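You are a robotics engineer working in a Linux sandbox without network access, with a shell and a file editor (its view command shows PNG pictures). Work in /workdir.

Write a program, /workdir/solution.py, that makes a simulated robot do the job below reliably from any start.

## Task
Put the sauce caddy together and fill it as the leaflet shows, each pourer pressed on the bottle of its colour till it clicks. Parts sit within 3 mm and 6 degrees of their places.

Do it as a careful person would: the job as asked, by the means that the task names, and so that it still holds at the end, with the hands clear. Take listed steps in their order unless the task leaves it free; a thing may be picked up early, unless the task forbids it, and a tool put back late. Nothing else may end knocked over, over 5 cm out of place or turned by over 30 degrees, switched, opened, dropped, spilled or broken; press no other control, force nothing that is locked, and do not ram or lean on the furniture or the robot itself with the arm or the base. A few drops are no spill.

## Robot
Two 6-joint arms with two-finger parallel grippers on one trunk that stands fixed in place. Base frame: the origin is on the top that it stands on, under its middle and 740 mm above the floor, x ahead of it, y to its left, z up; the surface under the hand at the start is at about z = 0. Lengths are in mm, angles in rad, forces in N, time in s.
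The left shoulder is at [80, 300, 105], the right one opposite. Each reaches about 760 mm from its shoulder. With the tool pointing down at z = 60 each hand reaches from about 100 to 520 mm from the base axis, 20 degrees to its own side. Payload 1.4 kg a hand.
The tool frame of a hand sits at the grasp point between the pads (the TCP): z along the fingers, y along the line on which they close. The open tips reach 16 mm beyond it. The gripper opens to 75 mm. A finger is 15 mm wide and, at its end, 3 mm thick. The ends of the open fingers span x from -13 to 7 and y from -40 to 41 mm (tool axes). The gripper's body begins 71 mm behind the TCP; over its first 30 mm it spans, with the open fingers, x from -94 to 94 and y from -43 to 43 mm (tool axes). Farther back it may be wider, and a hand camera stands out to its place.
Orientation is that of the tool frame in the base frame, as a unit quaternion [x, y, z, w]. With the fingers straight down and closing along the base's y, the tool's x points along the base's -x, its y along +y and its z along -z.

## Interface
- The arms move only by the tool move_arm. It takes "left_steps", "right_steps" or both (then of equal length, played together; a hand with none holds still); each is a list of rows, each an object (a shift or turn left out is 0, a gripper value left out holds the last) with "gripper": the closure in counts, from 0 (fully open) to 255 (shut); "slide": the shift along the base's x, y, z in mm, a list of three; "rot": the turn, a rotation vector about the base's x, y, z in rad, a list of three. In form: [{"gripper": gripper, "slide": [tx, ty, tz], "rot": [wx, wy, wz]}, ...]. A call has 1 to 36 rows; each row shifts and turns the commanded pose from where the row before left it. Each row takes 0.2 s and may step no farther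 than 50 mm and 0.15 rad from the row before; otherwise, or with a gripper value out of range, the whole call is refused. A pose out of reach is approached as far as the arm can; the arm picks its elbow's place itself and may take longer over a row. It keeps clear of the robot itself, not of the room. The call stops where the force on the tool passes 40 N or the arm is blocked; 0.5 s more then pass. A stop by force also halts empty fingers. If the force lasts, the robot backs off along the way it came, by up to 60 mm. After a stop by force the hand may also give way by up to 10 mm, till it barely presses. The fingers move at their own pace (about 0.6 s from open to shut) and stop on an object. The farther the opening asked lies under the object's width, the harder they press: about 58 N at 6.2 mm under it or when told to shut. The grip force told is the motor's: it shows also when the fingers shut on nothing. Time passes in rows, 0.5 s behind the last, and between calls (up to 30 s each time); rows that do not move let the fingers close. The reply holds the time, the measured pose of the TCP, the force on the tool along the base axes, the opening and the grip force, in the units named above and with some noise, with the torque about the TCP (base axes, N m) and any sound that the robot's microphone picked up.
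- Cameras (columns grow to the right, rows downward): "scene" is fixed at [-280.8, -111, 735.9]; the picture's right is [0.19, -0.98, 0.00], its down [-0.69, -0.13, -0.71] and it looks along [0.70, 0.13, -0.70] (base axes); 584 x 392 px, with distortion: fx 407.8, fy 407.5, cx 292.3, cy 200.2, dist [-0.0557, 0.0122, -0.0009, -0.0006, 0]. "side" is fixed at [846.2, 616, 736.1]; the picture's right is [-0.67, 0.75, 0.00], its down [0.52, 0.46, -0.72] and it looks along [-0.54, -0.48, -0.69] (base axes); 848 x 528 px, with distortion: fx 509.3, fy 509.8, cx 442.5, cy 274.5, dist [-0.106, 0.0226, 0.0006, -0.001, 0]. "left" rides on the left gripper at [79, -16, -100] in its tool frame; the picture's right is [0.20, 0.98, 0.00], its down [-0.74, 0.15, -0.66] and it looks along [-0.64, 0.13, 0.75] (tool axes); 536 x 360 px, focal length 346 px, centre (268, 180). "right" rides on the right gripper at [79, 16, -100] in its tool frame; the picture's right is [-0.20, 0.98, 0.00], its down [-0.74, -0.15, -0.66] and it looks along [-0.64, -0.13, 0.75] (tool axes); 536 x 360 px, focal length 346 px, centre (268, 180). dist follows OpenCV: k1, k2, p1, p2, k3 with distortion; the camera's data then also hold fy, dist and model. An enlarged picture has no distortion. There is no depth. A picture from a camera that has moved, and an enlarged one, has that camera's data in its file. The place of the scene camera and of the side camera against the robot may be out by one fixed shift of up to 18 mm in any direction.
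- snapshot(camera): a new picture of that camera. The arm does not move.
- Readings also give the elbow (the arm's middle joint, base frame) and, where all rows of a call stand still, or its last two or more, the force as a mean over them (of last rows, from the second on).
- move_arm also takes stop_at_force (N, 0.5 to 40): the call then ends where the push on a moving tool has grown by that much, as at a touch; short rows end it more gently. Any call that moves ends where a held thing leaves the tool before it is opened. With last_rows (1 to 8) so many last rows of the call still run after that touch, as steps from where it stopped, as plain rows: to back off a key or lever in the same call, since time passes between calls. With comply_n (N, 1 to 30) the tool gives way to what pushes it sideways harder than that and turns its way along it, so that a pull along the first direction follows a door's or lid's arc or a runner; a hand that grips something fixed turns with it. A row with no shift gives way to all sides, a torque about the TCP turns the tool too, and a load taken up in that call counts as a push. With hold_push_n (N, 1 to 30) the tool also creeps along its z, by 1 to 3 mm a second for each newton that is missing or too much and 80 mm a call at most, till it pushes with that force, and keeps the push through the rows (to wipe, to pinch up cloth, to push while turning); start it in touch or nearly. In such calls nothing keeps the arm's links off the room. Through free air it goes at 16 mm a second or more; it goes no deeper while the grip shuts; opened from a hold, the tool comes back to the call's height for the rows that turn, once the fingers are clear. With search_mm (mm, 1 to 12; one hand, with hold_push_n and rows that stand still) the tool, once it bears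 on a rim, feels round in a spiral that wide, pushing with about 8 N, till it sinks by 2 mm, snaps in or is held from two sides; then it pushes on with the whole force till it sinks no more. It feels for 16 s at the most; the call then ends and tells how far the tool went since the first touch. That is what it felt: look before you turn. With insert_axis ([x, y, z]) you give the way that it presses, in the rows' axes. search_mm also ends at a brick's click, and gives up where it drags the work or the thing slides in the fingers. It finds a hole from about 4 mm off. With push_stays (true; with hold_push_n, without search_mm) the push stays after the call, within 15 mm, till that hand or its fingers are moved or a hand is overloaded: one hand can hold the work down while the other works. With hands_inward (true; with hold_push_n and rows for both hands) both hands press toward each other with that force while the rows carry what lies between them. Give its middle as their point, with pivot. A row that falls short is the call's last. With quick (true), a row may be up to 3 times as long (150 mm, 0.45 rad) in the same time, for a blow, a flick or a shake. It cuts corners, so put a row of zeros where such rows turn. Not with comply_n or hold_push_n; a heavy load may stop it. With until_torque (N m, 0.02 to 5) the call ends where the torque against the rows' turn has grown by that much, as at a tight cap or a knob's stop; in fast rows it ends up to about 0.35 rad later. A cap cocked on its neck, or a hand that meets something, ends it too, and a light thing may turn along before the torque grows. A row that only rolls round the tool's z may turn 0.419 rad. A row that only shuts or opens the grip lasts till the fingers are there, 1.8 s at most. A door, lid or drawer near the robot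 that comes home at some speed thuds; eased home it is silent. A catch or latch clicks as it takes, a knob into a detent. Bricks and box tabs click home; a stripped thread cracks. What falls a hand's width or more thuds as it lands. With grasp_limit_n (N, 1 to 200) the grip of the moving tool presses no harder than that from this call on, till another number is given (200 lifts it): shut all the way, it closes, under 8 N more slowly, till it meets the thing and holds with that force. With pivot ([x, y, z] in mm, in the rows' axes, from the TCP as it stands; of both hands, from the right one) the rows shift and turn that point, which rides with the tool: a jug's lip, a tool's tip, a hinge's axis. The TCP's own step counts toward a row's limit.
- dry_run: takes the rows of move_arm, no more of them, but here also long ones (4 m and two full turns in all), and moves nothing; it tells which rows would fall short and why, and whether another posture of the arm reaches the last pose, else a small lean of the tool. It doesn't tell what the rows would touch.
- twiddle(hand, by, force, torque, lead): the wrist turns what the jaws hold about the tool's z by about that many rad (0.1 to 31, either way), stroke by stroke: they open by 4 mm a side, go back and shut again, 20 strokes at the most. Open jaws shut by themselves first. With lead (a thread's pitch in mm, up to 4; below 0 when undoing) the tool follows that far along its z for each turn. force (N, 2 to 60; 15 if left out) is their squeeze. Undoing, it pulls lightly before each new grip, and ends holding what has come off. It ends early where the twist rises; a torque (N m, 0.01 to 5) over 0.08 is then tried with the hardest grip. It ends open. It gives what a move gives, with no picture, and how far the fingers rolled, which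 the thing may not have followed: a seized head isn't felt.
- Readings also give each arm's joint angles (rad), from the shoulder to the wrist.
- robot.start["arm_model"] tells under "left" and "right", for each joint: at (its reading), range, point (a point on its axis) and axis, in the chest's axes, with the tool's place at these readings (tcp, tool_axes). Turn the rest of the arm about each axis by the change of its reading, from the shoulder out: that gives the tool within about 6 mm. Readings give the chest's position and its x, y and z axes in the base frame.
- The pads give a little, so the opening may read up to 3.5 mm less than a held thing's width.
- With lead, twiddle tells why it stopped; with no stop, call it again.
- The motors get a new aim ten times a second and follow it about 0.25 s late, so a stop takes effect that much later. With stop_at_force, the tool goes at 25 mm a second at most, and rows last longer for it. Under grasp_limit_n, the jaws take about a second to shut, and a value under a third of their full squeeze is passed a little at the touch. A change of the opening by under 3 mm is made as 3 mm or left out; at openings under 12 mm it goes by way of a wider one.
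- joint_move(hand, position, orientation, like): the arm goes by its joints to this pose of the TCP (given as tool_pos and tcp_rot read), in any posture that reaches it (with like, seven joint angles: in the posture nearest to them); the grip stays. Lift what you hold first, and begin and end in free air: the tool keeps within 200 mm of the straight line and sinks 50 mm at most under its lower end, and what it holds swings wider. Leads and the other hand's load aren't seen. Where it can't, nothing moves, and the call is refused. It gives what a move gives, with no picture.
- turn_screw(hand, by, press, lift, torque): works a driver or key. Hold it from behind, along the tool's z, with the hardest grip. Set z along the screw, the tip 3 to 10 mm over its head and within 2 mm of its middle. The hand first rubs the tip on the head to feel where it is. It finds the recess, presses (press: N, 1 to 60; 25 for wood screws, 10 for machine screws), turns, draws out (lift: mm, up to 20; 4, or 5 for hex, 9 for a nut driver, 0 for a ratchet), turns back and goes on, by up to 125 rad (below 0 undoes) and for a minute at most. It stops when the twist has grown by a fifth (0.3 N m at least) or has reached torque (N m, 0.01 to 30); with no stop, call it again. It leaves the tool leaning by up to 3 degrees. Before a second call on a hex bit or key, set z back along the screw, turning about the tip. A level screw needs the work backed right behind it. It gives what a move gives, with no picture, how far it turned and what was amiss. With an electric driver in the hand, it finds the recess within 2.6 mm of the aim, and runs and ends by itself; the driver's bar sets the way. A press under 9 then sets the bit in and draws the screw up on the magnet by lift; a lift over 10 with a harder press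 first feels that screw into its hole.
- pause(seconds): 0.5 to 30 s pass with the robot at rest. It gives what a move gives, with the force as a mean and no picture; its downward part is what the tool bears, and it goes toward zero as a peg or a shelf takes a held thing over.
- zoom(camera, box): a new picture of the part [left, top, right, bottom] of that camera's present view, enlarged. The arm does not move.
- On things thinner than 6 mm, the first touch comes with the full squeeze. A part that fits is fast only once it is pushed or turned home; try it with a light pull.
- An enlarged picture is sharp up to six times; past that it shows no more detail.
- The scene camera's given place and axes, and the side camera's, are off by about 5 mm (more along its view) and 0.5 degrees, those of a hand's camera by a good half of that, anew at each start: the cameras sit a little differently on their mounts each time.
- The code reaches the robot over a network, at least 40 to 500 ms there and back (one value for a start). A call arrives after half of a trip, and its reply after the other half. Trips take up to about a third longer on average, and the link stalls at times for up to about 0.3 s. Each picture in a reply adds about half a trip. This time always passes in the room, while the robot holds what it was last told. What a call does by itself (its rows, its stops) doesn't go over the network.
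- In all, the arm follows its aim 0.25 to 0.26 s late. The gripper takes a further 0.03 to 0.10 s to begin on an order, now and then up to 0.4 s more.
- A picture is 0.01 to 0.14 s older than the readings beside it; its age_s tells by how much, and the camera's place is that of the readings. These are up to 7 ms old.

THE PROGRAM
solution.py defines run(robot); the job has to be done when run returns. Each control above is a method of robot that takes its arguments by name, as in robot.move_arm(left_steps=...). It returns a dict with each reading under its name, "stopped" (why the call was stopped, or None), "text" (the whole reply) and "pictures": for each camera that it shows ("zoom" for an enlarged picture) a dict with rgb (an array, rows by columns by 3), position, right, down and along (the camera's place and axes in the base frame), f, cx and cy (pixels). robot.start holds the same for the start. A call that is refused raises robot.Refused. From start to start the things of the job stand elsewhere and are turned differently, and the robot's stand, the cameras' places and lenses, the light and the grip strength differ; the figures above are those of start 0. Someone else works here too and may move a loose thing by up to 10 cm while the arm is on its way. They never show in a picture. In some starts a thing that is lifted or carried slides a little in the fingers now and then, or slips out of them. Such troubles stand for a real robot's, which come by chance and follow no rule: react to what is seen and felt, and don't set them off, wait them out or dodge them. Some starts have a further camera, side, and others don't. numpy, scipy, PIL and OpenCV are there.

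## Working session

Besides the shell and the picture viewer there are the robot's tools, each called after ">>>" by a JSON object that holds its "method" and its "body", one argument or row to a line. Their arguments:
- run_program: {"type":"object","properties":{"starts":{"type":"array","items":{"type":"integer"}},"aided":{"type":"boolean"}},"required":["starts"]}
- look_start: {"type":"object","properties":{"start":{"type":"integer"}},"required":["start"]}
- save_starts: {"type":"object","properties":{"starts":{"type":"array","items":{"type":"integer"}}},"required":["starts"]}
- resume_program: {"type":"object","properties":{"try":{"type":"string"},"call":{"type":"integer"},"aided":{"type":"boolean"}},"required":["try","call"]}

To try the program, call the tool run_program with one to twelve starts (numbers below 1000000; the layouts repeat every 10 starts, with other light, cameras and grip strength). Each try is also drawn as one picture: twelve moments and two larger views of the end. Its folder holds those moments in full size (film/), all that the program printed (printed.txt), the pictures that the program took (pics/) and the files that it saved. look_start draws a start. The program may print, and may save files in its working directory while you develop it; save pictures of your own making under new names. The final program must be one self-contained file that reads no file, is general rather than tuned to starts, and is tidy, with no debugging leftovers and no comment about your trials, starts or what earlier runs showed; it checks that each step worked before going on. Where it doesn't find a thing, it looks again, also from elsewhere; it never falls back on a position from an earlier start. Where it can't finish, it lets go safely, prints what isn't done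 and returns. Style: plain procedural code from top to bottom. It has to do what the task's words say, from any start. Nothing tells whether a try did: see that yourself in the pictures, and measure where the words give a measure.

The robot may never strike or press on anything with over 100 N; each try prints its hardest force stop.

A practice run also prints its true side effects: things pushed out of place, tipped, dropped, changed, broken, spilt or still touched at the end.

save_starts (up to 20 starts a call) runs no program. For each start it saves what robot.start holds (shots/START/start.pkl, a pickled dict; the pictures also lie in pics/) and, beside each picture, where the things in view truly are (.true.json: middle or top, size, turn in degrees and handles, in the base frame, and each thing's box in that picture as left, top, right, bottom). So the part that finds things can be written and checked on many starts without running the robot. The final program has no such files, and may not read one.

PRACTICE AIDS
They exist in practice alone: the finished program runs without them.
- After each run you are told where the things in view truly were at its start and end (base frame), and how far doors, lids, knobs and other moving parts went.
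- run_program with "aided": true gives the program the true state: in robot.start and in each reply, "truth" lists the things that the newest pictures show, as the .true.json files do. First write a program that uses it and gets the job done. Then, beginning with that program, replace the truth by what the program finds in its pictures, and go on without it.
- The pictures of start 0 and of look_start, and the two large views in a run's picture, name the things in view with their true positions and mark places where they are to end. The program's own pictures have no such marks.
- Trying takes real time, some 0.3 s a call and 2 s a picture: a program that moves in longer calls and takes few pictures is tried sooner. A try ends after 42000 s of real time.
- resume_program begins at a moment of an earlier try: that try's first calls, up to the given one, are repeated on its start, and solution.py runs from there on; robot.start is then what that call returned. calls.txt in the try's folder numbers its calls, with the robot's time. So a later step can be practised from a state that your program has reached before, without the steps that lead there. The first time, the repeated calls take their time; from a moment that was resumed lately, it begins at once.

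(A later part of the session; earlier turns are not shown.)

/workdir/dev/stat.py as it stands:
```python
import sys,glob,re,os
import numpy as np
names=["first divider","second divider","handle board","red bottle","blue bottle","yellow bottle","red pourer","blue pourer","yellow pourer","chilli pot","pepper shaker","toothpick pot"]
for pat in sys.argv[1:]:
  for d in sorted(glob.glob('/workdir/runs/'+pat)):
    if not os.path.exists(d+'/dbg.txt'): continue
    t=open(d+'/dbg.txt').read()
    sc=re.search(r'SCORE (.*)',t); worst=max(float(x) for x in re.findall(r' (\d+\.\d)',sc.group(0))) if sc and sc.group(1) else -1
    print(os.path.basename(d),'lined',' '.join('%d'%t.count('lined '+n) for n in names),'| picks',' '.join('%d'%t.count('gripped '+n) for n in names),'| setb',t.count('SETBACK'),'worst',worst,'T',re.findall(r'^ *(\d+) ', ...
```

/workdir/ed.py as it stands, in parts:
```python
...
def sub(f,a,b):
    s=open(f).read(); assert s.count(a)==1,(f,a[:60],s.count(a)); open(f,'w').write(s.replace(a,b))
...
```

>>> {"method": "run_program", "body": {
  "starts": [131,135,150,151,152,153,154,155,156,157,158,159],
  "aided": true
}}

```text
start 131: the program ran to its end; ended at 1110 s after 949 calls; force stops 0; side effects: none; picture: runs/030_start131/film.png
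truly, at the start (base frame, mm): caddy middle [453.0, -60.0, 23.0], turned 30.0 degrees; divider middle [747.0, -49.0, 25.0], turned 166.0 degrees; divider middle [732.0, -108.0, 25.0], turned 166.0 degrees; handle board middle [717.0, -166.0, 80.0], turned 166.0 degrees; soy bottle middle [89.0, -8.0, 52.0], turned -177.0 degrees; vinegar bottle middle [249.0, 49.0, 52.0], turned -118.0 degrees; oil bottle middle [201.0, -106.0, 52.0], turned -159.0 degrees; chilli pot middle [273.0, -204.0, 39.0], turned -128.0 degrees; pepper shaker middle [365.0, 96.0, 39.0], turned 12.0 degrees; toothpick pot middle [71.0, -101.0, 35.0], turned -26.0 degrees; red pourer middle [272.0, 159.0, 15.0], turned 152.0 degrees; blue pourer middle [544.0, 77.0, 15.0], turned 118.0 degrees; yellow pourer middle [272.0, -36.0, 15.0], turned 123.0 degrees; leaflet middle [514.0, -360.0, 133.0], turned -178.0 degrees; divider holder middle [732.0, -108.0, 9.0], turned 166.0 degrees
truly, at the end (base frame, mm): caddy middle [362.0, -100.0, 23.0], turned 39.0 degrees; divider middle [339.0, -118.0, 26.0], turned 129.0 degrees; divider middle [385.0, -81.0, 26.0], turned 129.0 degrees; handle board middle [362.0, -100.0, 81.0], turned -141.0 degrees; soy bottle middle [298.0, -115.0, 58.0], turned -37.0 degrees; vinegar bottle middle [343.0, -76.0, 58.0], turned 172.0 degrees; oil bottle middle [390.0, -40.0, 58.0], turned 180.0 degrees; chilli pot middle [334.0, -159.0, 45.0], turned -119.0 degrees; pepper shaker middle [379.0, -122.0, 45.0], turned 141.0 degrees; toothpick pot middle [426.0, -86.0, 41.0], turned -87.0 degrees; red pourer middle [298.0, -115.0, 112.0], turned 81.0 degrees; blue pourer middle [343.0, -76.0, 112.0], turned 97.0 degrees; yellow pourer middle [390.0, -40.0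, 112.0], turned 102.0 degrees
The caddy is put together and filled.

start 135: the program ran to its end; ended at 1504 s after 973 calls; force stops 0; side effects: none; picture: runs/030_start135/film.png
truly, at the start (base frame, mm): caddy middle [428.0, 27.0, 23.0], turned -177.0 degrees; divider middle [640.0, 167.0, 25.0], turned -158.0 degrees; divider middle [662.0, 112.0, 25.0], turned -158.0 degrees; handle board middle [685.0, 56.0, 80.0], turned -158.0 degrees; soy bottle middle [289.0, -153.0, 52.0], turned -91.0 degrees; vinegar bottle middle [190.0, -256.0, 52.0], turned 95.0 degrees; oil bottle middle [201.0, -113.0, 52.0], turned 130.0 degrees; chilli pot middle [235.0, 41.0, 39.0], turned -162.0 degrees; pepper shaker middle [88.0, 87.0, 39.0], turned -136.0 degrees; toothpick pot middle [283.0, -57.0, 35.0], turned -60.0 degrees; red pourer middle [316.0, 301.0, 15.0], turned 126.0 degrees; blue pourer middle [410.0, 210.0, 15.0], turned -11.0 degrees; yellow pourer middle [204.0, -50.0, 15.0], turned 98.0 degrees; leaflet middle [567.0, -286.0, 133.0], turned -172.0 degrees; divider holder middle [662.0, 112.0, 9.0], turned -158.0 degrees
truly, at the end (base frame, mm): caddy middle [431.0, 28.0, 23.0], turned -177.0 degrees; divider middle [460.0, 30.0, 26.0], turned 93.0 degrees; divider middle [402.0, 27.0, 26.0], turned 93.0 degrees; handle board middle [432.0, 28.0, 81.0], turned -177.0 degrees; soy bottle middle [492.0, 2.0, 58.0], turned -97.0 degrees; vinegar bottle middle [432.0, -3.0, 58.0], turned 88.0 degrees; oil bottle middle [374.0, -3.0, 58.0], turned 154.0 degrees; chilli pot middle [488.0, 61.0, 45.0], turned -129.0 degrees; pepper shaker middle [430.0, 58.0, 45.0], turned -86.0 degrees; toothpick pot middle [370.0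, 54.0, 41.0], turned -57.0 degrees; red pourer middle [492.0, 2.0, 112.0], turned 142.0 degrees; blue pourer middle [432.0, -3.0, 112.0], turned 32.0 degrees; yellow pourer middle [374.0, -3.0, 112.0], turned 81.0 degrees
The caddy is put together and filled.

start 150: the program ran to its end; ended at 915 s after 696 calls; force stops 0; side effects: none; picture: runs/030_start150/film.png
truly, at the start (base frame, mm): caddy middle [515.0, 100.0, 23.0], turned 48.0 degrees; divider middle [514.0, 443.0, 25.0], turned -157.0 degrees; divider middle [537.0, 388.0, 25.0], turned -157.0 degrees; handle board middle [560.0, 333.0, 80.0], turned -157.0 degrees; soy bottle middle [426.0, -61.0, 52.0], turned 59.0 degrees; vinegar bottle middle [196.0, -35.0, 52.0], turned 80.0 degrees; oil bottle middle [136.0, -142.0, 52.0], turned -58.0 degrees; chilli pot middle [23.0, 153.0, 39.0], turned -118.0 degrees; pepper shaker middle [165.0, 55.0, 39.0], turned -43.0 degrees; toothpick pot middle [301.0, 27.0, 35.0], turned -32.0 degrees; red pourer middle [290.0, 288.0, 15.0], turned -61.0 degrees; blue pourer middle [153.0, 206.0, 15.0], turned -45.0 degrees; yellow pourer middle [342.0, -16.0, 15.0], turned -40.0 degrees; divider holder middle [537.0, 388.0, 9.0], turned -157.0 degrees; leaflet middle [610.0, -106.0, 133.0], turned -135.0 degrees
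truly, at the end (base frame, mm): caddy middle [367.0, 179.0, 23.0], turned 32.0 degrees; divider middle [342.0, 164.0, 26.0], turned 122.0 degrees; divider middle [392.0, 195.0, 26.0], turned 122.0 degrees; handle board middle [368.0, 180.0, 81.0], turned -148.0 degrees; soy bottle middle [302.0, 173.0, 58.0], turned 81.0 degrees; vinegar bottle middle [352.0, 204.0, 58.0], turned 141.0 degrees; oil bottle middle [401.0, 235.0, 58.0], turned 4.0 degrees; chilli pot middle [334.0, 125.0, 45.0], turned -107.0 degrees; pepper shaker middle [383.0, 156.0, 45.0], turned -12.0 degrees; toothpick pot middle [433.0, 185.0, 41.0], turned 0.0 degrees; red pourer middle [302.0, 173.0, 112.0], turned -80.0 degrees; blue pourer middle [352.0, 204.0, 112.0], turned 6.0 degrees; yellow pourer middle [401.0, 235.0, 112.0], turned 12.0 degrees
The caddy is put together and filled.

start 151: the program ran to its end; ended at 1041 s after 799 calls; force stops 0; side effects: none; picture: runs/030_start151/film.png
truly, at the start (base frame, mm): caddy middle [453.0, -60.0, 23.0], turned 30.0 degrees; divider middle [747.0, -49.0, 25.0], turned 166.0 degrees; divider middle [732.0, -108.0, 25.0], turned 166.0 degrees; handle board middle [717.0, -166.0, 80.0], turned 166.0 degrees; soy bottle middle [89.0, -8.0, 52.0], turned -177.0 degrees; vinegar bottle middle [249.0, 49.0, 52.0], turned -118.0 degrees; oil bottle middle [201.0, -106.0, 52.0], turned -159.0 degrees; chilli pot middle [273.0, -204.0, 39.0], turned -128.0 degrees; pepper shaker middle [365.0, 96.0, 39.0], turned 12.0 degrees; toothpick pot middle [71.0, -101.0, 35.0], turned -26.0 degrees; red pourer middle [272.0, 159.0, 15.0], turned 152.0 degrees; blue pourer middle [544.0, 77.0, 15.0], turned 118.0 degrees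; yellow pourer middle [272.0, -36.0, 15.0], turned 123.0 degrees; leaflet middle [514.0, -360.0, 133.0], turned -178.0 degrees; divider holder middle [732.0, -108.0, 9.0], turned 166.0 degrees
truly, at the end (base frame, mm): caddy middle [356.0, -112.0, 23.0], turned 44.0 degrees; divider middle [335.0, -132.0, 26.0], turned 134.0 degrees; divider middle [377.0, -91.0, 26.0], turned 134.0 degrees; handle board middle [356.0, -112.0, 81.0], turned -136.0 degrees; soy bottle middle [293.0, -131.0, 58.0], turned -32.0 degrees; vinegar bottle middle [336.0, -91.0, 58.0], turned -153.0 degrees; oil bottle middle [377.0, -51.0, 58.0], turned -154.0 degrees; chilli pot middle [336.0, -175.0, 45.0], turned -156.0 degrees; pepper shaker middle [377.0, -132.0, 45.0], turned -73.0 degrees; toothpick pot middle [417.0, -92.0, 41.0], turned -71.0 degrees; red pourer middle [293.0, -131.0, 112.0], turned 86.0 degrees; blue pourer middle [336.0, -91.0, 112.0], turned 72.0 degrees; yellow pourer middle [377.0, -51.0, 112.0], turned 107.0 degrees
The caddy is put together and filled.

start 152: the program ran to its end; ended at 1092 s after 648 calls; force stops 0; side effects: none; picture: runs/030_start152/film.png
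truly, at the start (base frame, mm): caddy middle [334.0, 119.0, 23.0], turned 121.0 degrees; divider middle [508.0, 488.0, 25.0], turned -153.0 degrees; divider middle [535.0, 435.0, 25.0], turned -153.0 degrees; handle board middle [562.0, 381.0, 80.0], turned -153.0 degrees; soy bottle middle [436.0, 13.0, 52.0], turned 124.0 degrees; vinegar bottle middle [53.0, -70.0, 52.0], turned -40.0 degrees; oil bottle middle [455.0, 277.0, 52.0], turned 172.0 degrees; chilli pot middle [246.0, 28.0, 39.0], turned 139.0 degrees; pepper shaker middle [178.0, -92.0, 39.0], turned 116.0 degrees; toothpick pot middle [255.0, 328.0, 35.0], turned 64.0 degrees; red pourer middle [158.0, -10.0, 15.0], turned -81.0 degrees; blue pourer middle [348.0, 323.0, 15.0], turned 151.0 degrees; yellow pourer middle [351.0, -93.0, 15.0], turned 53.0 degrees; leaflet middle [567.0, -70.0, 133.0], turned -137.0 degrees; divider holder middle [535.0, 435.0, 9.0], turned -153.0 degrees
truly, at the end (base frame, mm): caddy middle [335.0, 119.0, 23.0], turned 121.0 degrees; divider middle [349.0, 94.0, 26.0], turned -149.0 degrees; divider middle [319.0, 144.0, 26.0], turned -148.0 degrees; handle board middle [334.0, 120.0, 81.0], turned 122.0 degrees; soy bottle middle [339.0, 53.0, 58.0], turned 125.0 degrees; vinegar bottle middle [309.0, 103.0, 58.0], turned -167.0 degrees; oil bottle middle [279.0, 154.0, 58.0], turned 134.0 degrees; chilli pot middle [390.0, 84.0, 45.0], turned -179.0 degrees; pepper shaker middle [358.0, 134.0, 45.0], turned -162.0 degrees; toothpick pot middle [328.0, 185.0, 41.0], turned 56.0 degrees; red pourer middle [339.0, 53.0, 112.0], turned -30.0 degrees; blue pourer middle [309.0, 103.0, 112.0], turned 92.0 degrees; yellow pourer middle [279.0, 154.0, 112.0], turned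 94.0 degrees
The caddy is put together and filled.

start 153: the program ran to its end; ended at 985 s after 774 calls; force stops 0; side effects: none; picture: runs/030_start153/film.png
truly, at the start (base frame, mm): caddy middle [437.0, 26.0, 23.0], turned -89.0 degrees; divider middle [715.0, 93.0, 25.0], turned 166.0 degrees; divider middle [701.0, 34.0, 25.0], turned 166.0 degrees; handle board middle [686.0, -24.0, 80.0], turned 166.0 degrees; soy bottle middle [306.0, -21.0, 52.0], turned 30.0 degrees; vinegar bottle middle [316.0, 73.0, 52.0], turned 111.0 degrees; oil bottle middle [211.0, -113.0, 52.0], turned -89.0 degrees; chilli pot middle [384.0, 201.0, 39.0], turned -35.0 degrees; pepper shaker middle [232.0, 119.0, 39.0], turned -113.0 degrees; toothpick pot middle [21.0, -151.0, 35.0], turned -124.0 degrees; red pourer middle [1.0, 92.0, 15.0], turned -65.0 degrees; blue pourer middle [160.0, 131.0, 15.0], turned 91.0 degrees; yellow pourer middle [185.0, 4.0, 15.0], turned -152.0 degrees; leaflet middle [354.0, -351.0, 133.0], turned -174.0 degrees; divider holder middle [701.0, 34.0, 9.0], turned 166.0 degrees
truly, at the end (base frame, mm): caddy middle [385.0, 232.0, 23.0], turned -53.0 degrees; divider middle [367.0, 256.0, 26.0], turned -143.0 degrees; divider middle [403.0, 208.0, 26.0], turned -143.0 degrees; handle board middle [386.0, 231.0, 81.0], turned 127.0 degrees; soy bottle middle [371.0, 296.0, 58.0], turned 78.0 degrees; vinegar bottle middle [409.0, 249.0, 58.0], turned 169.0 degrees; oil bottle middle [444.0, 202.0, 58.0], turned -12.0 degrees; chilli pot middle [325.0, 260.0, 45.0], turned -88.0 degrees; pepper shaker middle [361.0, 213.0, 45.0], turned -116.0 degrees; toothpick pot middle [397.0, 167.0, 41.0], turned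 93.0 degrees; red pourer middle [371.0, 296.0, 112.0], turned 33.0 degrees; blue pourer middle [409.0, 249.0, 112.0], turned 149.0 degrees; yellow pourer middle [444.0, 202.0, 112.0], turned -94.0 degrees; leaflet middle [354.0, -351.0, 133.0], turned -174.0 degrees
The caddy is put together and filled.

start 154: the program ran to its end; ended at 1279 s after 926 calls; force stops 0; side effects: none; picture: runs/030_start154/film.png
truly, at the start (base frame, mm): caddy middle [404.0, -106.0, 23.0], turned 50.0 degrees; divider middle [637.0, 119.0, 25.0], turned 176.0 degrees; divider middle [633.0, 59.0, 25.0], turned 176.0 degrees; handle board middle [629.0, -1.0, 80.0], turned 176.0 degrees; soy bottle middle [28.0, 104.0, 52.0], turned -68.0 degrees; vinegar bottle middle [242.0, -210.0, 52.0], turned -19.0 degrees; oil bottle middle [213.0, -121.0, 52.0], turned -84.0 degrees; chilli pot middle [190.0, 15.0, 39.0], turned 32.0 degrees; pepper shaker middle [46.0, -101.0, 39.0], turned -23.0 degrees; toothpick pot middle [347.0, 115.0, 35.0], turned -76.0 degrees; red pourer middle [258.0, 86.0, 15.0], turned -36.0 degrees; blue pourer middle [179.0, 78.0, 15.0], turned -166.0 degrees; yellow pourer middle [489.0, 119.0, 15.0], turned 116.0 degrees; leaflet middle [521.0, -377.0, 133.0], turned -176.0 degrees; divider holder middle [633.0, 59.0, 9.0], turned 176.0 degrees
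truly, at the end (base frame, mm): caddy middle [336.0, -120.0, 23.0], turned 70.0 degrees; divider middle [325.0, -148.0, 26.0], turned 160.0 degrees; divider middle [346.0, -92.0, 26.0], turned 160.0 degrees; handle board middle [335.0, -119.0, 81.0], turned 70.0 degrees; soy bottle middle [286.0, -165.0, 58.0], turned 92.0 degrees; vinegar bottle middle [307.0, -109.0, 58.0], turned 2.0 degrees; oil bottle middle [328.0, -54.0, 58.0], turned -93.0 degrees; chilli pot middle [343.0, -184.0, 45.0], turned -38.0 degrees; pepper shaker middle [363.0, -130.0, 45.0], turned -93.0 degrees; toothpick pot middle [383.0, -76.0, 41.0], turned -156.0 degrees; red pourer middle [286.0, -165.0, 112.0], turned -86.0 degrees; blue pourer middle [307.0, -109.0, 112.0], turned 174.0 degrees; yellow pourer middle [328.0, -54.0, 112.0], turned 91.0 degrees
The caddy is put together and filled.

start 155: the program ran to its end; ended at 1422 s after 986 calls; force stops 0; side effects: none; picture: runs/030_start155/film.png
truly, at the start (base frame, mm): caddy middle [428.0, 27.0, 23.0], turned -177.0 degrees; divider middle [640.0, 167.0, 25.0], turned -158.0 degrees; divider middle [662.0, 112.0, 25.0], turned -158.0 degrees; handle board middle [685.0, 56.0, 80.0], turned -158.0 degrees; soy bottle middle [289.0, -153.0, 52.0], turned -91.0 degrees; vinegar bottle middle [190.0, -256.0, 52.0], turned 95.0 degrees; oil bottle middle [201.0, -113.0, 52.0], turned 130.0 degrees; chilli pot middle [235.0, 41.0, 39.0], turned -162.0 degrees; pepper shaker middle [88.0, 87.0, 39.0], turned -136.0 degrees; toothpick pot middle [283.0, -57.0, 35.0], turned -60.0 degrees; red pourer middle [316.0, 301.0, 15.0], turned 126.0 degrees; blue pourer middle [410.0, 210.0, 15.0], turned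 -11.0 degrees; yellow pourer middle [204.0, -50.0, 15.0], turned 98.0 degrees; leaflet middle [567.0, -286.0, 133.0], turned -172.0 degrees; divider holder middle [662.0, 112.0, 9.0], turned -158.0 degrees
truly, at the end (base frame, mm): caddy middle [428.0, 28.0, 23.0], turned -177.0 degrees; divider middle [457.0, 29.0, 26.0], turned 93.0 degrees; divider middle [398.0, 26.0, 26.0], turned 93.0 degrees; handle board middle [428.0, 27.0, 81.0], turned -177.0 degrees; soy bottle middle [488.0, 0.0, 58.0], turned -109.0 degrees; vinegar bottle middle [429.0, 0.0, 58.0], turned 115.0 degrees; oil bottle middle [371.0, -5.0, 58.0], turned 164.0 degrees; chilli pot middle [484.0, 60.0, 45.0], turned 58.0 degrees; pepper shaker middle [426.0, 58.0, 45.0], turned -71.0 degrees; toothpick pot middle [367.0, 52.0, 41.0], turned -57.0 degrees; red pourer middle [488.0, 0.0, 112.0], turned 128.0 degrees; blue pourer middle [429.0, 0.0, 112.0], turned 32.0 degrees; yellow pourer middle [371.0, -5.0, 112.0], turned 81.0 degrees
The caddy is put together and filled.

start 156: the program ran to its end; ended at 1137 s after 820 calls; force stops 0; side effects: none; picture: runs/030_start156/film.png
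truly, at the start (base frame, mm): caddy middle [455.0, 135.0, 23.0], turned 41.0 degrees; divider middle [491.0, 481.0, 25.0], turned -146.0 degrees; divider middle [525.0, 431.0, 25.0], turned -146.0 degrees; handle board middle [558.0, 381.0, 80.0], turned -146.0 degrees; soy bottle middle [146.0, 165.0, 52.0], turned -23.0 degrees; vinegar bottle middle [348.0, -230.0, 52.0], turned 59.0 degrees; oil bottle middle [172.0, -4.0, 52.0], turned 85.0 degrees; chilli pot middle [211.0, 58.0, 39.0], turned 53.0 degrees; pepper shaker middle [380.0, 323.0, 39.0], turned 126.0 degrees; toothpick pot middle [455.0, -185.0, 35.0], turned 93.0 degrees; red pourer middle [66.0, 147.0, 15.0], turned -40.0 degrees; blue pourer middle [345.0, 28.0, 15.0], turned -77.0 degrees; yellow pourer middle [420.0, -123.0, 15.0], turned 139.0 degrees; divider holder middle [525.0, 431.0, 9.0], turned -146.0 degrees; leaflet middle [689.0, -2.0, 133.0], turned -143.0 degrees
truly, at the end (base frame, mm): caddy middle [399.0, 215.0, 23.0], turned 11.0 degrees; divider middle [370.0, 210.0, 26.0], turned 101.0 degrees; divider middle [428.0, 221.0, 26.0], turned 101.0 degrees; handle board middle [398.0, 215.0, 81.0], turned -169.0 degrees; soy bottle middle [335.0, 231.0, 58.0], turned 79.0 degrees; vinegar bottle middle [392.0, 244.0, 58.0], turned 121.0 degrees; oil bottle middle [449.0, 256.0, 58.0], turned 167.0 degrees; chilli pot middle [346.0, 174.0, 45.0], turned 84.0 degrees; pepper shaker middle [405.0, 188.0, 45.0], turned 122.0 degrees; toothpick pot middle [461.0, 197.0, 41.0], turned 175.0 degrees; red pourer middle [335.0, 231.0, 112.0], turned 61.0 degrees; blue pourer middle [392.0, 244.0, 112.0], turned -25.0 degrees; yellow pourer middle [449.0, 256.0, 112.0], turned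 -129.0 degrees
The caddy is put together and filled.

start 157: the program ran to its end; ended at 1258 s after 942 calls; force stops 0; side effects: none; picture: runs/030_start157/film.png
truly, at the start (base frame, mm): caddy middle [401.0, -17.0, 23.0], turned 173.0 degrees; divider middle [725.0, 81.0, 25.0], turned 173.0 degrees; divider middle [717.0, 22.0, 25.0], turned 173.0 degrees; handle board middle [710.0, -38.0, 80.0], turned 173.0 degrees; soy bottle middle [575.0, -59.0, 52.0], turned -152.0 degrees; vinegar bottle middle [-64.0, -125.0, 52.0], turned -42.0 degrees; oil bottle middle [348.0, 111.0, 52.0], turned 15.0 degrees; chilli pot middle [181.0, -169.0, 39.0], turned -90.0 degrees; pepper shaker middle [117.0, -83.0, 39.0], turned -52.0 degrees; toothpick pot middle [204.0, 13.0, 35.0], turned -160.0 degrees; red pourer middle [53.0, 99.0, 15.0], turned 154.0 degrees; blue pourer middle [371.0, -143.0, 15.0], turned -154.0 degrees; yellow pourer middle [357.0, 223.0, 15.0], turned -7.0 degrees; leaflet middle [428.0, -353.0, 133.0], turned 178.0 degrees; divider holder middle [717.0, 22.0, 9.0], turned 173.0 degrees
truly, at the end (base frame, mm): caddy middle [407.0, -17.0, 23.0], turned 173.0 degrees; divider middle [436.0, -21.0, 26.0], turned 83.0 degrees; divider middle [378.0, -14.0, 26.0], turned 83.0 degrees; handle board middle [406.0, -18.0, 81.0], turned 173.0 degrees; soy bottle middle [462.0, -54.0, 58.0], turned -79.0 degrees; vinegar bottle middle [404.0, -45.0, 58.0], turned -127.0 degrees; oil bottle middle [345.0, -40.0, 58.0], turned -12.0 degrees; chilli pot middle [469.0, 5.0, 45.0], turned -47.0 degrees; pepper shaker middle [411.0, 12.0, 45.0], turned -9.0 degrees; toothpick pot middle [351.0, 19.0, 41.0], turned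 -168.0 degrees; red pourer middle [462.0, -54.0, 112.0], turned 87.0 degrees; blue pourer middle [404.0, -45.0, 112.0], turned -151.0 degrees; yellow pourer middle [345.0, -40.0, 112.0], turned -54.0 degrees; leaflet middle [428.0, -353.0, 133.0], turned 178.0 degrees
The caddy is put together and filled.

start 158: the program ran to its end; ended at 987 s after 663 calls; force stops 0; side effects: none; picture: runs/030_start158/film.png
truly, at the start (base frame, mm): caddy middle [293.0, 331.0, 23.0], turned -14.0 degrees; divider middle [566.0, 444.0, 25.0], turned -139.0 degrees; divider middle [605.0, 399.0, 25.0], turned -139.0 degrees; handle board middle [645.0, 354.0, 80.0], turned -139.0 degrees; soy bottle middle [185.0, -228.0, 52.0], turned 48.0 degrees; vinegar bottle middle [400.0, -38.0, 52.0], turned -152.0 degrees; oil bottle middle [390.0, 84.0, 52.0], turned -141.0 degrees; chilli pot middle [241.0, 0.0, 39.0], turned 52.0 degrees; pepper shaker middle [446.0, 29.0, 39.0], turned 134.0 degrees; toothpick pot middle [470.0, 131.0, 35.0], turned -105.0 degrees; red pourer middle [170.0, 98.0, 15.0], turned -116.0 degrees; blue pourer middle [345.0, -130.0, 15.0], turned 115.0 degrees; yellow pourer middle [268.0, 137.0, 15.0], turned 103.0 degrees; divider holder middle [605.0, 399.0, 9.0], turned -139.0 degrees; leaflet middle [584.0, -125.0, 133.0], turned -136.0 degrees
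truly, at the end (base frame, mm): caddy middle [293.0, 332.0, 23.0], turned -15.0 degrees; divider middle [264.0, 340.0, 26.0], turned -105.0 degrees; divider middle [321.0, 325.0, 26.0], turned -105.0 degrees; handle board middle [294.0, 332.0, 81.0], turned 165.0 degrees; soy bottle middle [242.0, 375.0, 58.0], turned 73.0 degrees; vinegar bottle middle [299.0, 359.0, 58.0], turned 13.0 degrees; oil bottle middle [357.0, 346.0, 58.0], turned -86.0 degrees; chilli pot middle [227.0, 318.0, 45.0], turned 108.0 degrees; pepper shaker middle [285.0, 305.0, 45.0], turned 180.0 degrees; toothpick pot middle [341.0, 288.0, 41.0], turned -49.0 degrees; red pourer middle [242.0, 375.0, 112.0], turned -31.0 degrees; blue pourer middle [299.0, 359.0, 112.0], turned -110.0 degrees; yellow pourer middle [357.0, 346.0, 112.0], turned 148.0 degrees
The caddy is put together and filled.

start 159: the program ran to its end; ended at 1205 s after 887 calls; force stops 0; side effects: none; picture: runs/030_start159/film.png
truly, at the start (base frame, mm): caddy middle [360.0, 129.0, 23.0], turned -56.0 degrees; divider middle [573.0, -75.0, 25.0], turned 172.0 degrees; divider middle [564.0, -134.0, 25.0], turned 172.0 degrees; handle board middle [556.0, -194.0, 80.0], turned 172.0 degrees; soy bottle middle [247.0, -195.0, 52.0], turned -156.0 degrees; vinegar bottle middle [65.0, -136.0, 52.0], turned -40.0 degrees; oil bottle middle [261.0, -118.0, 52.0], turned 24.0 degrees; chilli pot middle [-17.0, -217.0, 39.0], turned -143.0 degrees; pepper shaker middle [161.0, -56.0, 39.0], turned -10.0 degrees; toothpick pot middle [359.0, -107.0, 35.0], turned 80.0 degrees; red pourer middle [190.0, 109.0, 15.0], turned 178.0 degrees; blue pourer middle [143.0, 215.0, 15.0], turned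 -14.0 degrees; yellow pourer middle [294.0, -56.0, 15.0], turned 6.0 degrees; leaflet middle [352.0, -403.0, 133.0], turned 177.0 degrees; divider holder middle [564.0, -134.0, 9.0], turned 172.0 degrees
truly, at the end (base frame, mm): caddy middle [299.0, 102.0, 23.0], turned -79.0 degrees; divider middle [293.0, 131.0, 26.0], turned -169.0 degrees; divider middle [305.0, 73.0, 26.0], turned -169.0 degrees; handle board middle [299.0, 101.0, 81.0], turned -79.0 degrees; soy bottle middle [315.0, 166.0, 58.0], turned 176.0 degrees; vinegar bottle middle [327.0, 109.0, 58.0], turned 52.0 degrees; oil bottle middle [340.0, 51.0, 58.0], turned 38.0 degrees; chilli pot middle [259.0, 153.0, 45.0], turned -31.0 degrees; pepper shaker middle [269.0, 96.0, 45.0], turned 22.0 degrees; toothpick pot middle [281.0, 38.0, 41.0], turned 102.0 degrees; red pourer middle [315.0, 166.0, 112.0], turned -50.0 degrees; blue pourer middle [327.0, 109.0, 112.0], turned -11.0 degrees; yellow pourer middle [340.0, 51.0, 112.0], turned 18.0 degrees; leaflet middle [352.0, -403.0, 133.0], turned 177.0 degrees
The caddy is put together and filled.
```

```bash
cd /workdir; for d in runs/030_*; do echo "$(basename $d) $(grep SCORE $d/dbg.txt | cut -c1-150)"; grep -E 'INSPECT' $d/dbg.txt | tail -1 | cut -c1-120; grep SETBACK $d/dbg.txt | cut -c1-90 | sed 's/SETBACK//' | tr '\n' ';' | cut -c1-600; echo; done; cd dev; python3 stat.py '030*' | cut -c1-200
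```

```text
030_start131 1110 SCORE fir 0.6 sec 0.4 han 0.0 red 0.9 blu 1.2 yel 0.7 red 1.0 blu 1.3 yel 0.9 chi 1.3 pep 1.8 too 0.5
1102 INSPECT [] [0.4 0.1 0.8 1.4 1.6 0.5 0.  0.  0.  0.9 1.7 0.3]

030_start135 1503 SCORE fir 0.6 sec 0.7 han 1.0 red 0.7 blu 1.6 yel 1.6 red 0.8 blu 1.7 yel 1.7 chi 0.6 pep 0.8 too 0.7
1495 INSPECT [] [0.3 0.4 0.5 1.3 1.7 1.3 0.  0.  0.  0.8 0.9 1.5]

030_start150  915 SCORE fir 0.6 sec 0.4 han 1.4 red 0.7 blu 0.6 yel 0.5 red 0.9 blu 0.8 yel 0.7 chi 2.7 pep 2.1 too 0.4
 905 INSPECT [] [0.5 0.2 0.6 0.7 0.8 0.7 0.  0.  0.  1.6 1.4 1. ]

030_start151 1041 SCORE fir 0.5 sec 0.6 han 0.0 red 0.8 blu 0.5 yel 1.5 red 0.9 blu 0.7 yel 1.6 chi 2.1 pep 1.3 too 1.9
1033 INSPECT [] [0.2 0.4 0.4 0.5 0.2 1.6 0.  0.  0.  1.5 0.3 1.4]
 198  the chilli pot slipped out;

030_start152 1091 SCORE fir 1.2 sec 0.9 han 1.4 red 1.1 blu 1.1 yel 0.5 red 1.2 blu 1.2 yel 0.7 chi 0.8 pep 2.3 too 1.9
1083 INSPECT [] [0.2 0.4 0.7 0.8 1.1 0.6 0.  0.  0.  0.2 1.  0.3]

030_start153  985 SCORE fir 0.5 sec 0.5 han 1.4 red 2.2 blu 0.9 yel 0.6 red 2.3 blu 1.0 yel 0.8 chi 1.7 pep 1.3 too 0.1
 977 INSPECT [] [0.4 0.3 0.6 1.2 0.6 0.9 0.  0.  0.  1.3 1.2 1.1]

030_start154 1278 SCORE fir 1.0 sec 0.3 han 1.4 red 2.1 blu 1.6 yel 0.7 red 2.2 blu 1.6 yel 0.8 chi 1.6 pep 0.7 too 1.6
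1270 INSPECT [] [0.3 0.6 0.6 1.3 1.6 1.1 0.  0.  0.  0.9 0.9 1.1]
 892  the yellow pourer is not where it was;

030_start155 1421 SCORE fir 0.7 sec 0.7 han 1.0 red 1.7 blu 1.6 yel 0.6 red 1.8 blu 1.6 yel 0.8 chi 1.5 pep 0.7 too 2.4
1413 INSPECT [] [0.5 0.6 0.4 0.8 1.4 0.7 0.  0.  0.  0.8 1.8 1.5]
 980  the chilli pot slipped out;1075  the fingers missed the chilli pot;1114  the fingers missed the chilli pot;

030_start156 1136 SCORE fir 0.6 sec 0.4 han 1.0 red 1.8 blu 1.4 yel 2.4 red 1.8 blu 1.5 yel 2.5 chi 1.1 pep 2.0 too 1.6
1130 INSPECT [] [0.5 0.6 0.1 1.2 1.  1.2 0.  0.  0.  1.7 1.6 1.1]
 814  the pepper shaker is not where it was;

030_start157 1258 SCORE fir 0.5 sec 0.7 han 1.4 red 0.5 blu 1.4 yel 0.9 red 0.7 blu 1.5 yel 1.1 chi 0.2 pep 0.5 too 1.1
1250 INSPECT [] [0.4 0.1 0.4 1.4 1.2 0.2 0.  0.  0.  0.9 0.4 1.3]

030_start158  987 SCORE fir 0.6 sec 0.8 han 1.0 red 1.8 blu 2.2 yel 1.0 red 1.9 blu 2.3 yel 1.1 chi 1.6 pep 1.5 too 1.4
 980 INSPECT [] [0.2 0.6 0.9 1.2 1.6 0.8 0.  0.  0.  1.5 1.1 1. ]

030_start159 1205 SCORE fir 0.4 sec 0.4 han 1.0 red 1.8 blu 1.7 yel 1.5 red 1.8 blu 1.7 yel 1.6 chi 1.3 pep 1.1 too 0.5
1197 INSPECT [] [0.2 0.6 0.7 1.2 1.3 0.9 0.  0.  0.  0.3 1.5 1.6]
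 845  the fingers missed the chilli pot; 872  the fingers missed the chilli pot; 904  the fingers missed the chilli pot;

030_start131 lined 1 1 1 1 2 1 1 1 3 1 1 1 | picks 1 1 1 1 5 1 1 1 1 1 2 1 | setb 0 worst 1.8 T 1110 
030_start135 lined 1 1 1 1 1 1 2 1 1 1 1 1 | picks 1 1 1 5 2 1 1 1 1 2 1 3 | setb 0 worst 1.7 T 1503 
030_start150 lined 1 1 1 1 1 1 1 1 1 1 1 1 | picks 1 1 1 2 2 1 1 1 1 1 1 1 | setb 0 worst 2.7 T 915 
030_start151 lined 1 1 1 1 1 1 1 1 1 1 2 1 | picks 1 1 1 1 1 1 1 1 1 2 2 1 | setb 1 worst 2.1 T 1041 
030_start152 lined 2 1 1 1 1 1 1 1 1 1 1 1 | picks 1 1 1 1 1 1 1 1 1 1 1 1 | setb 0 worst 2.3 T 1091 
030_start153 lined 1 1 1 1 3 1 1 1 1 2 2 1 | picks 1 1 1 1 4 1 1 1 1 2 2 1 | setb 0 worst 2.3 T 985 
030_start154 lined 3 2 1 1 2 1 1 1 1 1 1 2 | picks 1 1 1 1 4 1 1 1 1 1 2 2 | setb 1 worst 2.2 T 1278 
030_start155 lined 1 1 1 2 2 1 1 1 1 2 2 1 | picks 1 1 1 3 3 1 1 1 1 5 5 1 | setb 3 worst 2.4 T 1421 
030_start156 lined 1 1 1 1 2 1 1 1 1 1 1 2 | picks 1 1 1 1 3 1 1 1 1 1 1 2 | setb 1 worst 2.5 T 1136 
030_start157 lined 1 1 1 1 1 1 1 2 1 1 1 1 | picks 1 1 1 1 4 2 1 1 1 1 2 1 | setb 0 worst 1.5 T 1258 
030_start158 lined 1 1 1 1 2 1 1 1 1 1 1 1 | picks 1 1 1 2 3 1 1 1 1 1 1 1 | setb 0 worst 2.3 T 987 
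030_start159 lined 1 2 1 1 1 1 1 1 1 1 1 1 | picks 1 1 1 4 1 1 1 1 1 4 3 2 | setb 3 worst 1.8 T 1205 
```

```bash
cd /workdir; for s in 155 159; do grep -vE ' obs |> travel|< travel|view_of|truth|still_there' runs/030_start$s/dbg.txt | awk -v s=$s '(s==155 && $1>955 && $1<1200) || (s==159 && $1>780 && $1<990)' | grep -vE '^ *[0-9]+ [<>]' | cut -c1-150; echo; done
```

```text
 956 placed yellow bottle bel [-0.3 -0.4  0. ] lean 0.2 true [ 0.1 -0.2 -0.2] tilt 0 0
 956 plan chilli pot left cost 1.3 tilt 20
 975 gripped chilli pot width 44.0 force 32.0
 979 JUMP chilli pot [-80.7 -38.7 -88.3] on left at [201.0, 59.0, 22.0] tilt 89
 979 STOPPED stopped in row 8 (left hand): the held thing left the tool; the commanded pose is now the measured one
 980 SETBACK the chilli pot slipped out
1013 guess chilli pot None lean 90 [238.8  63.2  20.1] 0.778084890431803
1013 plan pepper shaker left cost 0.4 tilt 10
1024 JUMP chilli pot [79.4 37.4 90.6] on None at [201.0, 59.0, 22.0] tilt 89
1041 gripped pepper shaker width 42.8 force 32.4
1050 lined pepper shaker bel [-0.2  0.1  6. ] lean 0.2 true [-0.9 -1.8  6.2] tilt 1 0 F [-0.3 -0.3 -0.1]
1051 lowered pepper shaker bel [ 0.1 -0.3  5.2] lean 0.2 true [ 0.1 -1.8  5.2] tilt 1 0 F [-0.3 -0.7 -0.6]
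1053 seated pepper shaker bel [0.4 0.2 0.4] lean 0.2 true [ 0.1 -1.8  0.2] tilt 1 0 F [ 0.9 -0.7  4.1]
1056 placed pepper shaker bel [ 0.6 -0.5  0. ] lean 0.0 true [ 0.  -1.4  0.2] tilt 0 0
1056 plan hold chilli pot right cost 1.9 instead of 3.7
1056 plan chilli pot left cost 3.7 tilt 30
1072 KEY left hand out of reach, approached as far as the arm can row 7 (row 7: the arm would meet the robot's body; short by 4.0 mm and 0.0 rad)
1072 gripped chilli pot width 54.0 force 0.0
1075 SETBACK the fingers missed the chilli pot
1085 plan hold chilli pot right cost 1.9 instead of 3.2
1085 plan chilli pot left cost 3.2 tilt 29
1111 KEY left hand out of reach, approached as far as the arm can row 8 (row 8: the arm would meet the robot's body; short by 3.0 mm and 0.0 rad)
1111 gripped chilli pot width 54.0 force 0.1
1114 SETBACK the fingers missed the chilli pot
1124 plan chilli pot right cost 2.6 tilt 49
1146 gripped chilli pot width 43.6 force 32.6
1162 lined chilli pot bel [ 0.  -0.2  5.4] lean 0.2 true [ 1.2 -2.4  5.2] tilt 0 0 F [-0.1  1.8 -0.9]
1163 lowered chilli pot bel [-0.4  0.3  4.6] lean 0.3 true [ 1.2 -2.4  5.2] tilt 0 0 F [ 0.8 -0.3 -0.5]
1164 seated chilli pot bel [ 0.5  0.5 -0. ] lean 0.3 true [ 1.2 -1.4  0.2] tilt 0 0 F [-0.5  0.1 -0.4]
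1168 placed chilli pot bel [ 0.8 -0.1  0. ] lean 0.0 true [ 1.  -1.2  0.2] tilt 0 0
1168 plan chilli pot left cost 1.3 tilt 20
1191 gripped chilli pot width 43.6 force 32.7

 788 lined yellow pourer bel [ 0.4 -0.2 17.3] lean 0.1 true [-0.  -0.  16.5] tilt 0 0 F [ 1.5 -1.2  1. ] bot [-0.2 -0.3 -0.1]
 791  feel yellow pourer bel [ 0.6  0.3 15.4] lean 0.3 true [-0.  -1.  14.5] tilt 0 0 F [-1.5  0.8 -0.7] bot [-0.2 -0.3 -0.1]
 792  feel yellow pourer bel [ 0.1  0.7 13.7] lean 0.4 true [-1.  -0.  13.5] tilt 1 0 F [ 1.  -1.1  1.1] bot [-0.2 -0.3 -0.1]
 793  feel yellow pourer bel [ 0.1  0.9 11.9] lean 0.0 true [-0.  -0.  11.5] tilt 0 0 F [ 1.4 -1.3  0.8] bot [-0.2 -0.3 -0.1]
 795  feel yellow pourer bel [-0.1  0.6 11. ] lean 0.0 true [-0.  -0.  10.5] tilt 0 0 F [ 1.2 -1.1  0.7] bot [-0.2 -0.3 -0.1]
 796  feel yellow pourer bel [-0.1 -0.   9.9] lean 0.1 true [-0.  -0.   9.5] tilt 0 0 F [0.2 0.7 0.7] bot [-0.2 -0.3 -0.1]
 797  feel yellow pourer bel [-0.3 -0.   7.8] lean 0.2 true [-0.  -0.   7.5] tilt 0 0 F [ 1.1 -0.7  0.9] bot [-0.2 -0.3 -0.1]
 798  feel yellow pourer bel [0.2 0.5 7.4] lean 0.2 true [-0.  -0.   7.5] tilt 0 0 F [ 0.1 -0.2  0.9] bot [-0.2 -0.3 -0.1]
 800  feel yellow pourer bel [0.3 0.6 6.7] lean 0.2 true [-0.  -0.   6.5] tilt 0 0 F [ 1.1 -0.8  0.7] bot [-0.2 -0.3 -0.1]
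 801  feel yellow pourer bel [0.2 0.7 5. ] lean 0.1 true [-0.  -0.   4.5] tilt 0 0 F [ 0.8 -1.   1.1] bot [-0.2 -0.3 -0.1]
 802 lowered yellow pourer bel [ 0.2 -0.1  4.7] lean 0.2 true [-0.  -0.   4.5] tilt 0 0 F [ 1.  -0.3  0.2] bot [-0.2 -0.3 -0.1]
 803 press 2 yellow pourer bel [0.9 0.6 3.3] lean 0.1 true [-0.  -0.   2.5] tilt 0 0 F [-0.2 -0.3  1.2] bot [-0.2 -0.3 -0.1]
 804 press 3 yellow pourer bel [0.3 0.2 1.2] lean 0.0 true [-0.  -0.   1.5] tilt 0 0 F [ 1.8 -1.5  4.4] bot [-0.2 -0.3  0.9]
 806 press 4 yellow pourer bel [0.7 0.1 0.8] lean 0.2 true [-0.  -0.   1.5] tilt 0 0 F [ 1.2 -1.   7.6] bot [-0.2 -0.3  0.9]
 807 press 5 yellow pourer bel [ 0.6 -0.4  0.3] lean 0.4 true [ 1.  -1.   1.5] tilt 0 0 F [-1.8  1.8  7.6] bot [ 0.8 -0.3  0.9]
 808 press 6 yellow pourer bel [ 0.5 -0.8 -0.2] lean 0.4 true [-0.  -0.   1.5] tilt 0 0 F [-2.1  1.8 10.3] bot [-0.2  0.7  0.9]
 810 press 7 yellow pourer bel [ 0.6 -0.7 -0.2] lean 0.6 true [-0.  -0.   1.5] tilt 1 0 F [-0.7  1.  15.1] bot [-0.2  0.7  0.9]
 811 press 8 yellow pourer bel [ 1.6 -0.3 -0.8] lean 0.3 true [-0.  -0.   1.5] tilt 0 0 F [-2.4  2.9 15.5] bot [-0.2  0.7  0.9]
 812 KEY heard snap
 812 press 9 yellow pourer bel [ 0.9 -0.4 -1.8] lean 0.2 true [-0.  -0.   0.5] tilt 0 0 F [-2.4  2.1 18.1] bot [-0.2  0.7  0.9]
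 824 seated yellow bottle bel [ 0.3 -0.2  0.2] lean 0.2 true [ 0.1 -0.2  0. ] tilt 1 0 F [ 2.2 -1.3  0.1]
 827 placed yellow bottle bel [ 0.3  0.6 -0. ] lean 0.1 true [ 0.1  0.7 -0. ] tilt 0 0
 827 plan chilli pot right cost 0.7 tilt 0
 842 KEY right hand out of reach, approached as far as the arm can row 2 (row 2: the arm would meet the robot's body; short by 3.0 mm and 0.0 rad)
 842 gripped chilli pot width 65.8 force 0.0
 845 SETBACK the fingers missed the chilli pot
 852 plan chilli pot right cost 1.0 tilt 10
 870 KEY right hand out of reach, approached as far as the arm can row 2 (row 2: the arm would meet the robot's body; short by 5.0 mm and 0.0 rad)
 870 gripped chilli pot width 65.8 force 0.0
 872 SETBACK the fingers missed the chilli pot
 884 plan chilli pot right cost 1.2 tilt 0
 901 KEY right hand out of reach, approached as far as the arm can row 8 (row 8: the arm would meet the robot's body; short by 5.0 mm and 0.0 rad)
 901 gripped chilli pot width 65.8 force 0.0
 904 SETBACK the fingers missed the chilli pot
 910 plan chilli pot left cost 3.0 tilt 50
 935 gripped chilli pot width 43.9 force 35.4
 952 lined chilli pot bel [-0.3 -0.  46.2] lean 0.3 true [ 0.9 -0.8 46.9] tilt 0 0 F [ 0.1 -2.2 -0.7]
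 954 lowered chilli pot bel [0.5 0.3 5.3] lean 0.2 true [1.9 0.2 5.9] tilt 0 0 F [-0.8 -1.7 -0.3]
 960 seated chilli pot bel [-0.   0.2  0.5] lean 0.3 true [0.8 0.2 0.9] tilt 1 0 F [ 0.2  0.  -1.2]
 963 placed chilli pot bel [ 0.1 -0.2 -0. ] lean 0.1 true [ 0.9 -0.8 -0.1] tilt 0 0
 963 plan pepper shaker left cost 0.7 tilt 10
 979 gripped pepper shaker width 43.0 force 34.2
```

```bash
cd /workdir; cp -r src src_030; cat build.sh; cat dev/lint.py; ./build.sh; python3 dev/lint.py; wc solution.py; grep -nE 'say\(|relative\(|truth|pickle|open\(|start [0-9]|earlier|trial|TODO|debug' solution.py; awk 'length>120' solution.py | wc -l; grep -n '#' solution.py | grep -v -- '-----' | cut -c1-170
```

```text
#!/bin/bash
# build.sh [dbg] [extra file]
cd /workdir/src
if [ "$1" = dbg ]; then cat [a-z]_*.py $2 dbg.py > ../solution.py; else cat [a-z]_*.py | grep -vE '^\s*(say|relative)\(' | python3 -c "
import sys,re
print(re.sub(r'\n{4,}','\n\n\n',sys.stdin.read()).rstrip())" > ../solution.py; fi
cat [a-z]_*.py > ../dev/lib.py
python3 -m py_compile ../solution.py
import ast,sys,builtins,re
src=open('/workdir/solution.py').read(); t=ast.parse(src)
top=set()
for n in t.body:
    if isinstance(n,(ast.FunctionDef,ast.ClassDef)): top.add(n.name)
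    else:
        for m in ast.walk(n):
            if isinstance(m,ast.Name) and isinstance(m.ctx,ast.Store): top.add(m.id)
            if isinstance(m,ast.alias): top.add(m.asname or m.name)
loads={m.id for m in ast.walk(t) if isinstance(m,ast.Name) and isinstance(m.ctx,ast.Load)}
print('unused top',top-loads)
for f in t.body:
    if isinstance(f,ast.FunctionDef):
        st={m.id for m in ast.walk(f) if isinstance(m,ast.Name) and isinstance(m.ctx,ast.Store)}|{a.arg for a in ast.walk(f) if isinstance(a,ast.arg)}|{m.name for m in ast.walk(f) if isinstance(m,(ast.FunctionDef,ast.ExceptHandler)) and m is not f and m.name}
        ld={m.id for m in ast.walk(f) if isinstance(m,ast.Name) and isinstance(m.ctx,ast.Load)}
        if st-ld-{'_'}: print(f.name,'unused',st-ld-{'_'})
        if ld-st-top-set(dir(builtins)): print(f.name,'UNDEFINED',ld-st-top-set(dir(builtins)))
        if st&{n.name for n in t.body if isinstance(n,ast.FunctionDef)}: print(f.name,'shadows',st&{n.name for n in t.body if isinstance(n,ast.FunctionDef)})
print(len(src.split('\n')),'lines; long:',[i+1 for i,l in enumerate(src.split('\n')) if len(l)>120])
unused top {'run'}
2491 lines; long: []
  2490  15451 118508 solution.py
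1483:def view_of(hand, points, near, far, gap, earlier=()):
1484:    """Move an empty hand to where its camera best sees the points, unlike in earlier views, and take a picture."""
1505:        novelty = min([length(option - view["arms"][hand]["q"]) for view in earlier if view["camera"] == hand] + [1])
0
141:# Hues as (log red/green, log blue/green) against the grey of the table.
296:# Where the boards stand in their holder, and where the leaflet puts each part: (on what, pose).
297:# The caddy's label is on its -y side.
315:    # A stretch of the profile faces the eye where the cosine of the angle from the bearing is above its graze.
366:# Balls (x, y, z, radius) that cover the upper arm, the forearm and the wrist.
370:# The stand is the camera's post and the arms' feet. The robot keeps its arms from the feet as if these were larger.
440:rig = {}      # the robot, its last reply, its cameras' data and the pictures worth keeping
441:arms = {}     # for each hand: its posture as read, its commanded pose, its opening and what it holds
442:belief = {}   # the filter's state: a pose or six joint values under each key
443:rests_on = {}  # for each thing: the thing or hand that carries it, or None for the table
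445:# How far each error of an arm may go, in degrees for each joint: a fixed offset, a sag for each N m,
446:# a backlash, and what is left, which changes as the arm moves.
451:first_belief, first_doubts = {}, np.zeros(len(covariance))  # what was believed before any fit
854:    motion = geometry(expected)[2].T @ geometry(expected)[2] / len(points)  # pixels squared for a step
1217:SPARE_TO_TAKE, SPARE_TO_LET_GO = 22, 8  # how much wider than a thing the fingers open
1322:    gaps = np.minimum(gaps + 6 * ((gaps > 2) & (sizes < 3.5)), enough)  # fingertips may come close to the table
1443:                    risk += 100 * np.exp(-(away[:, None] + away - spans) / 25)  # for links that pass near it
1622:    # One by one the views were good enough to steer by; now weigh them all together.
1660:DETOUR = 2.5  # what it costs to handle a thing once more
1661:OUT_OF_REACH = 20.0  # from this cost on, a move counts as one that can't be made
2074:        if width != MODELS[name]["grip"]:  # for a board's edges the fingertips go down to what it lies on
2087:    if arms[hand]["opening"] < width + spare_for(name) - 2:  # the fingers bear on something and would drag it along
2324:            return None  # it is near enough not to risk an awkward grasp
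```

```bash
cd /workdir; cat > e_tmp.py <<'E'
from ed import *
sub('d_belief.py',"# the robot, its last reply, its cameras' data and the pictures worth keeping","# the robot, its last reply, its cameras' data, and what has been heard, missed or doubted")
E
python3 e_tmp.py; ./build.sh; python3 dev/lint.py; cp solution.py solution_031.py; md5sum solution.py
```

```text
unused top {'run'}
2491 lines; long: []
a6841ae79c35bf5bcd092856b812c4d9  solution.py
```

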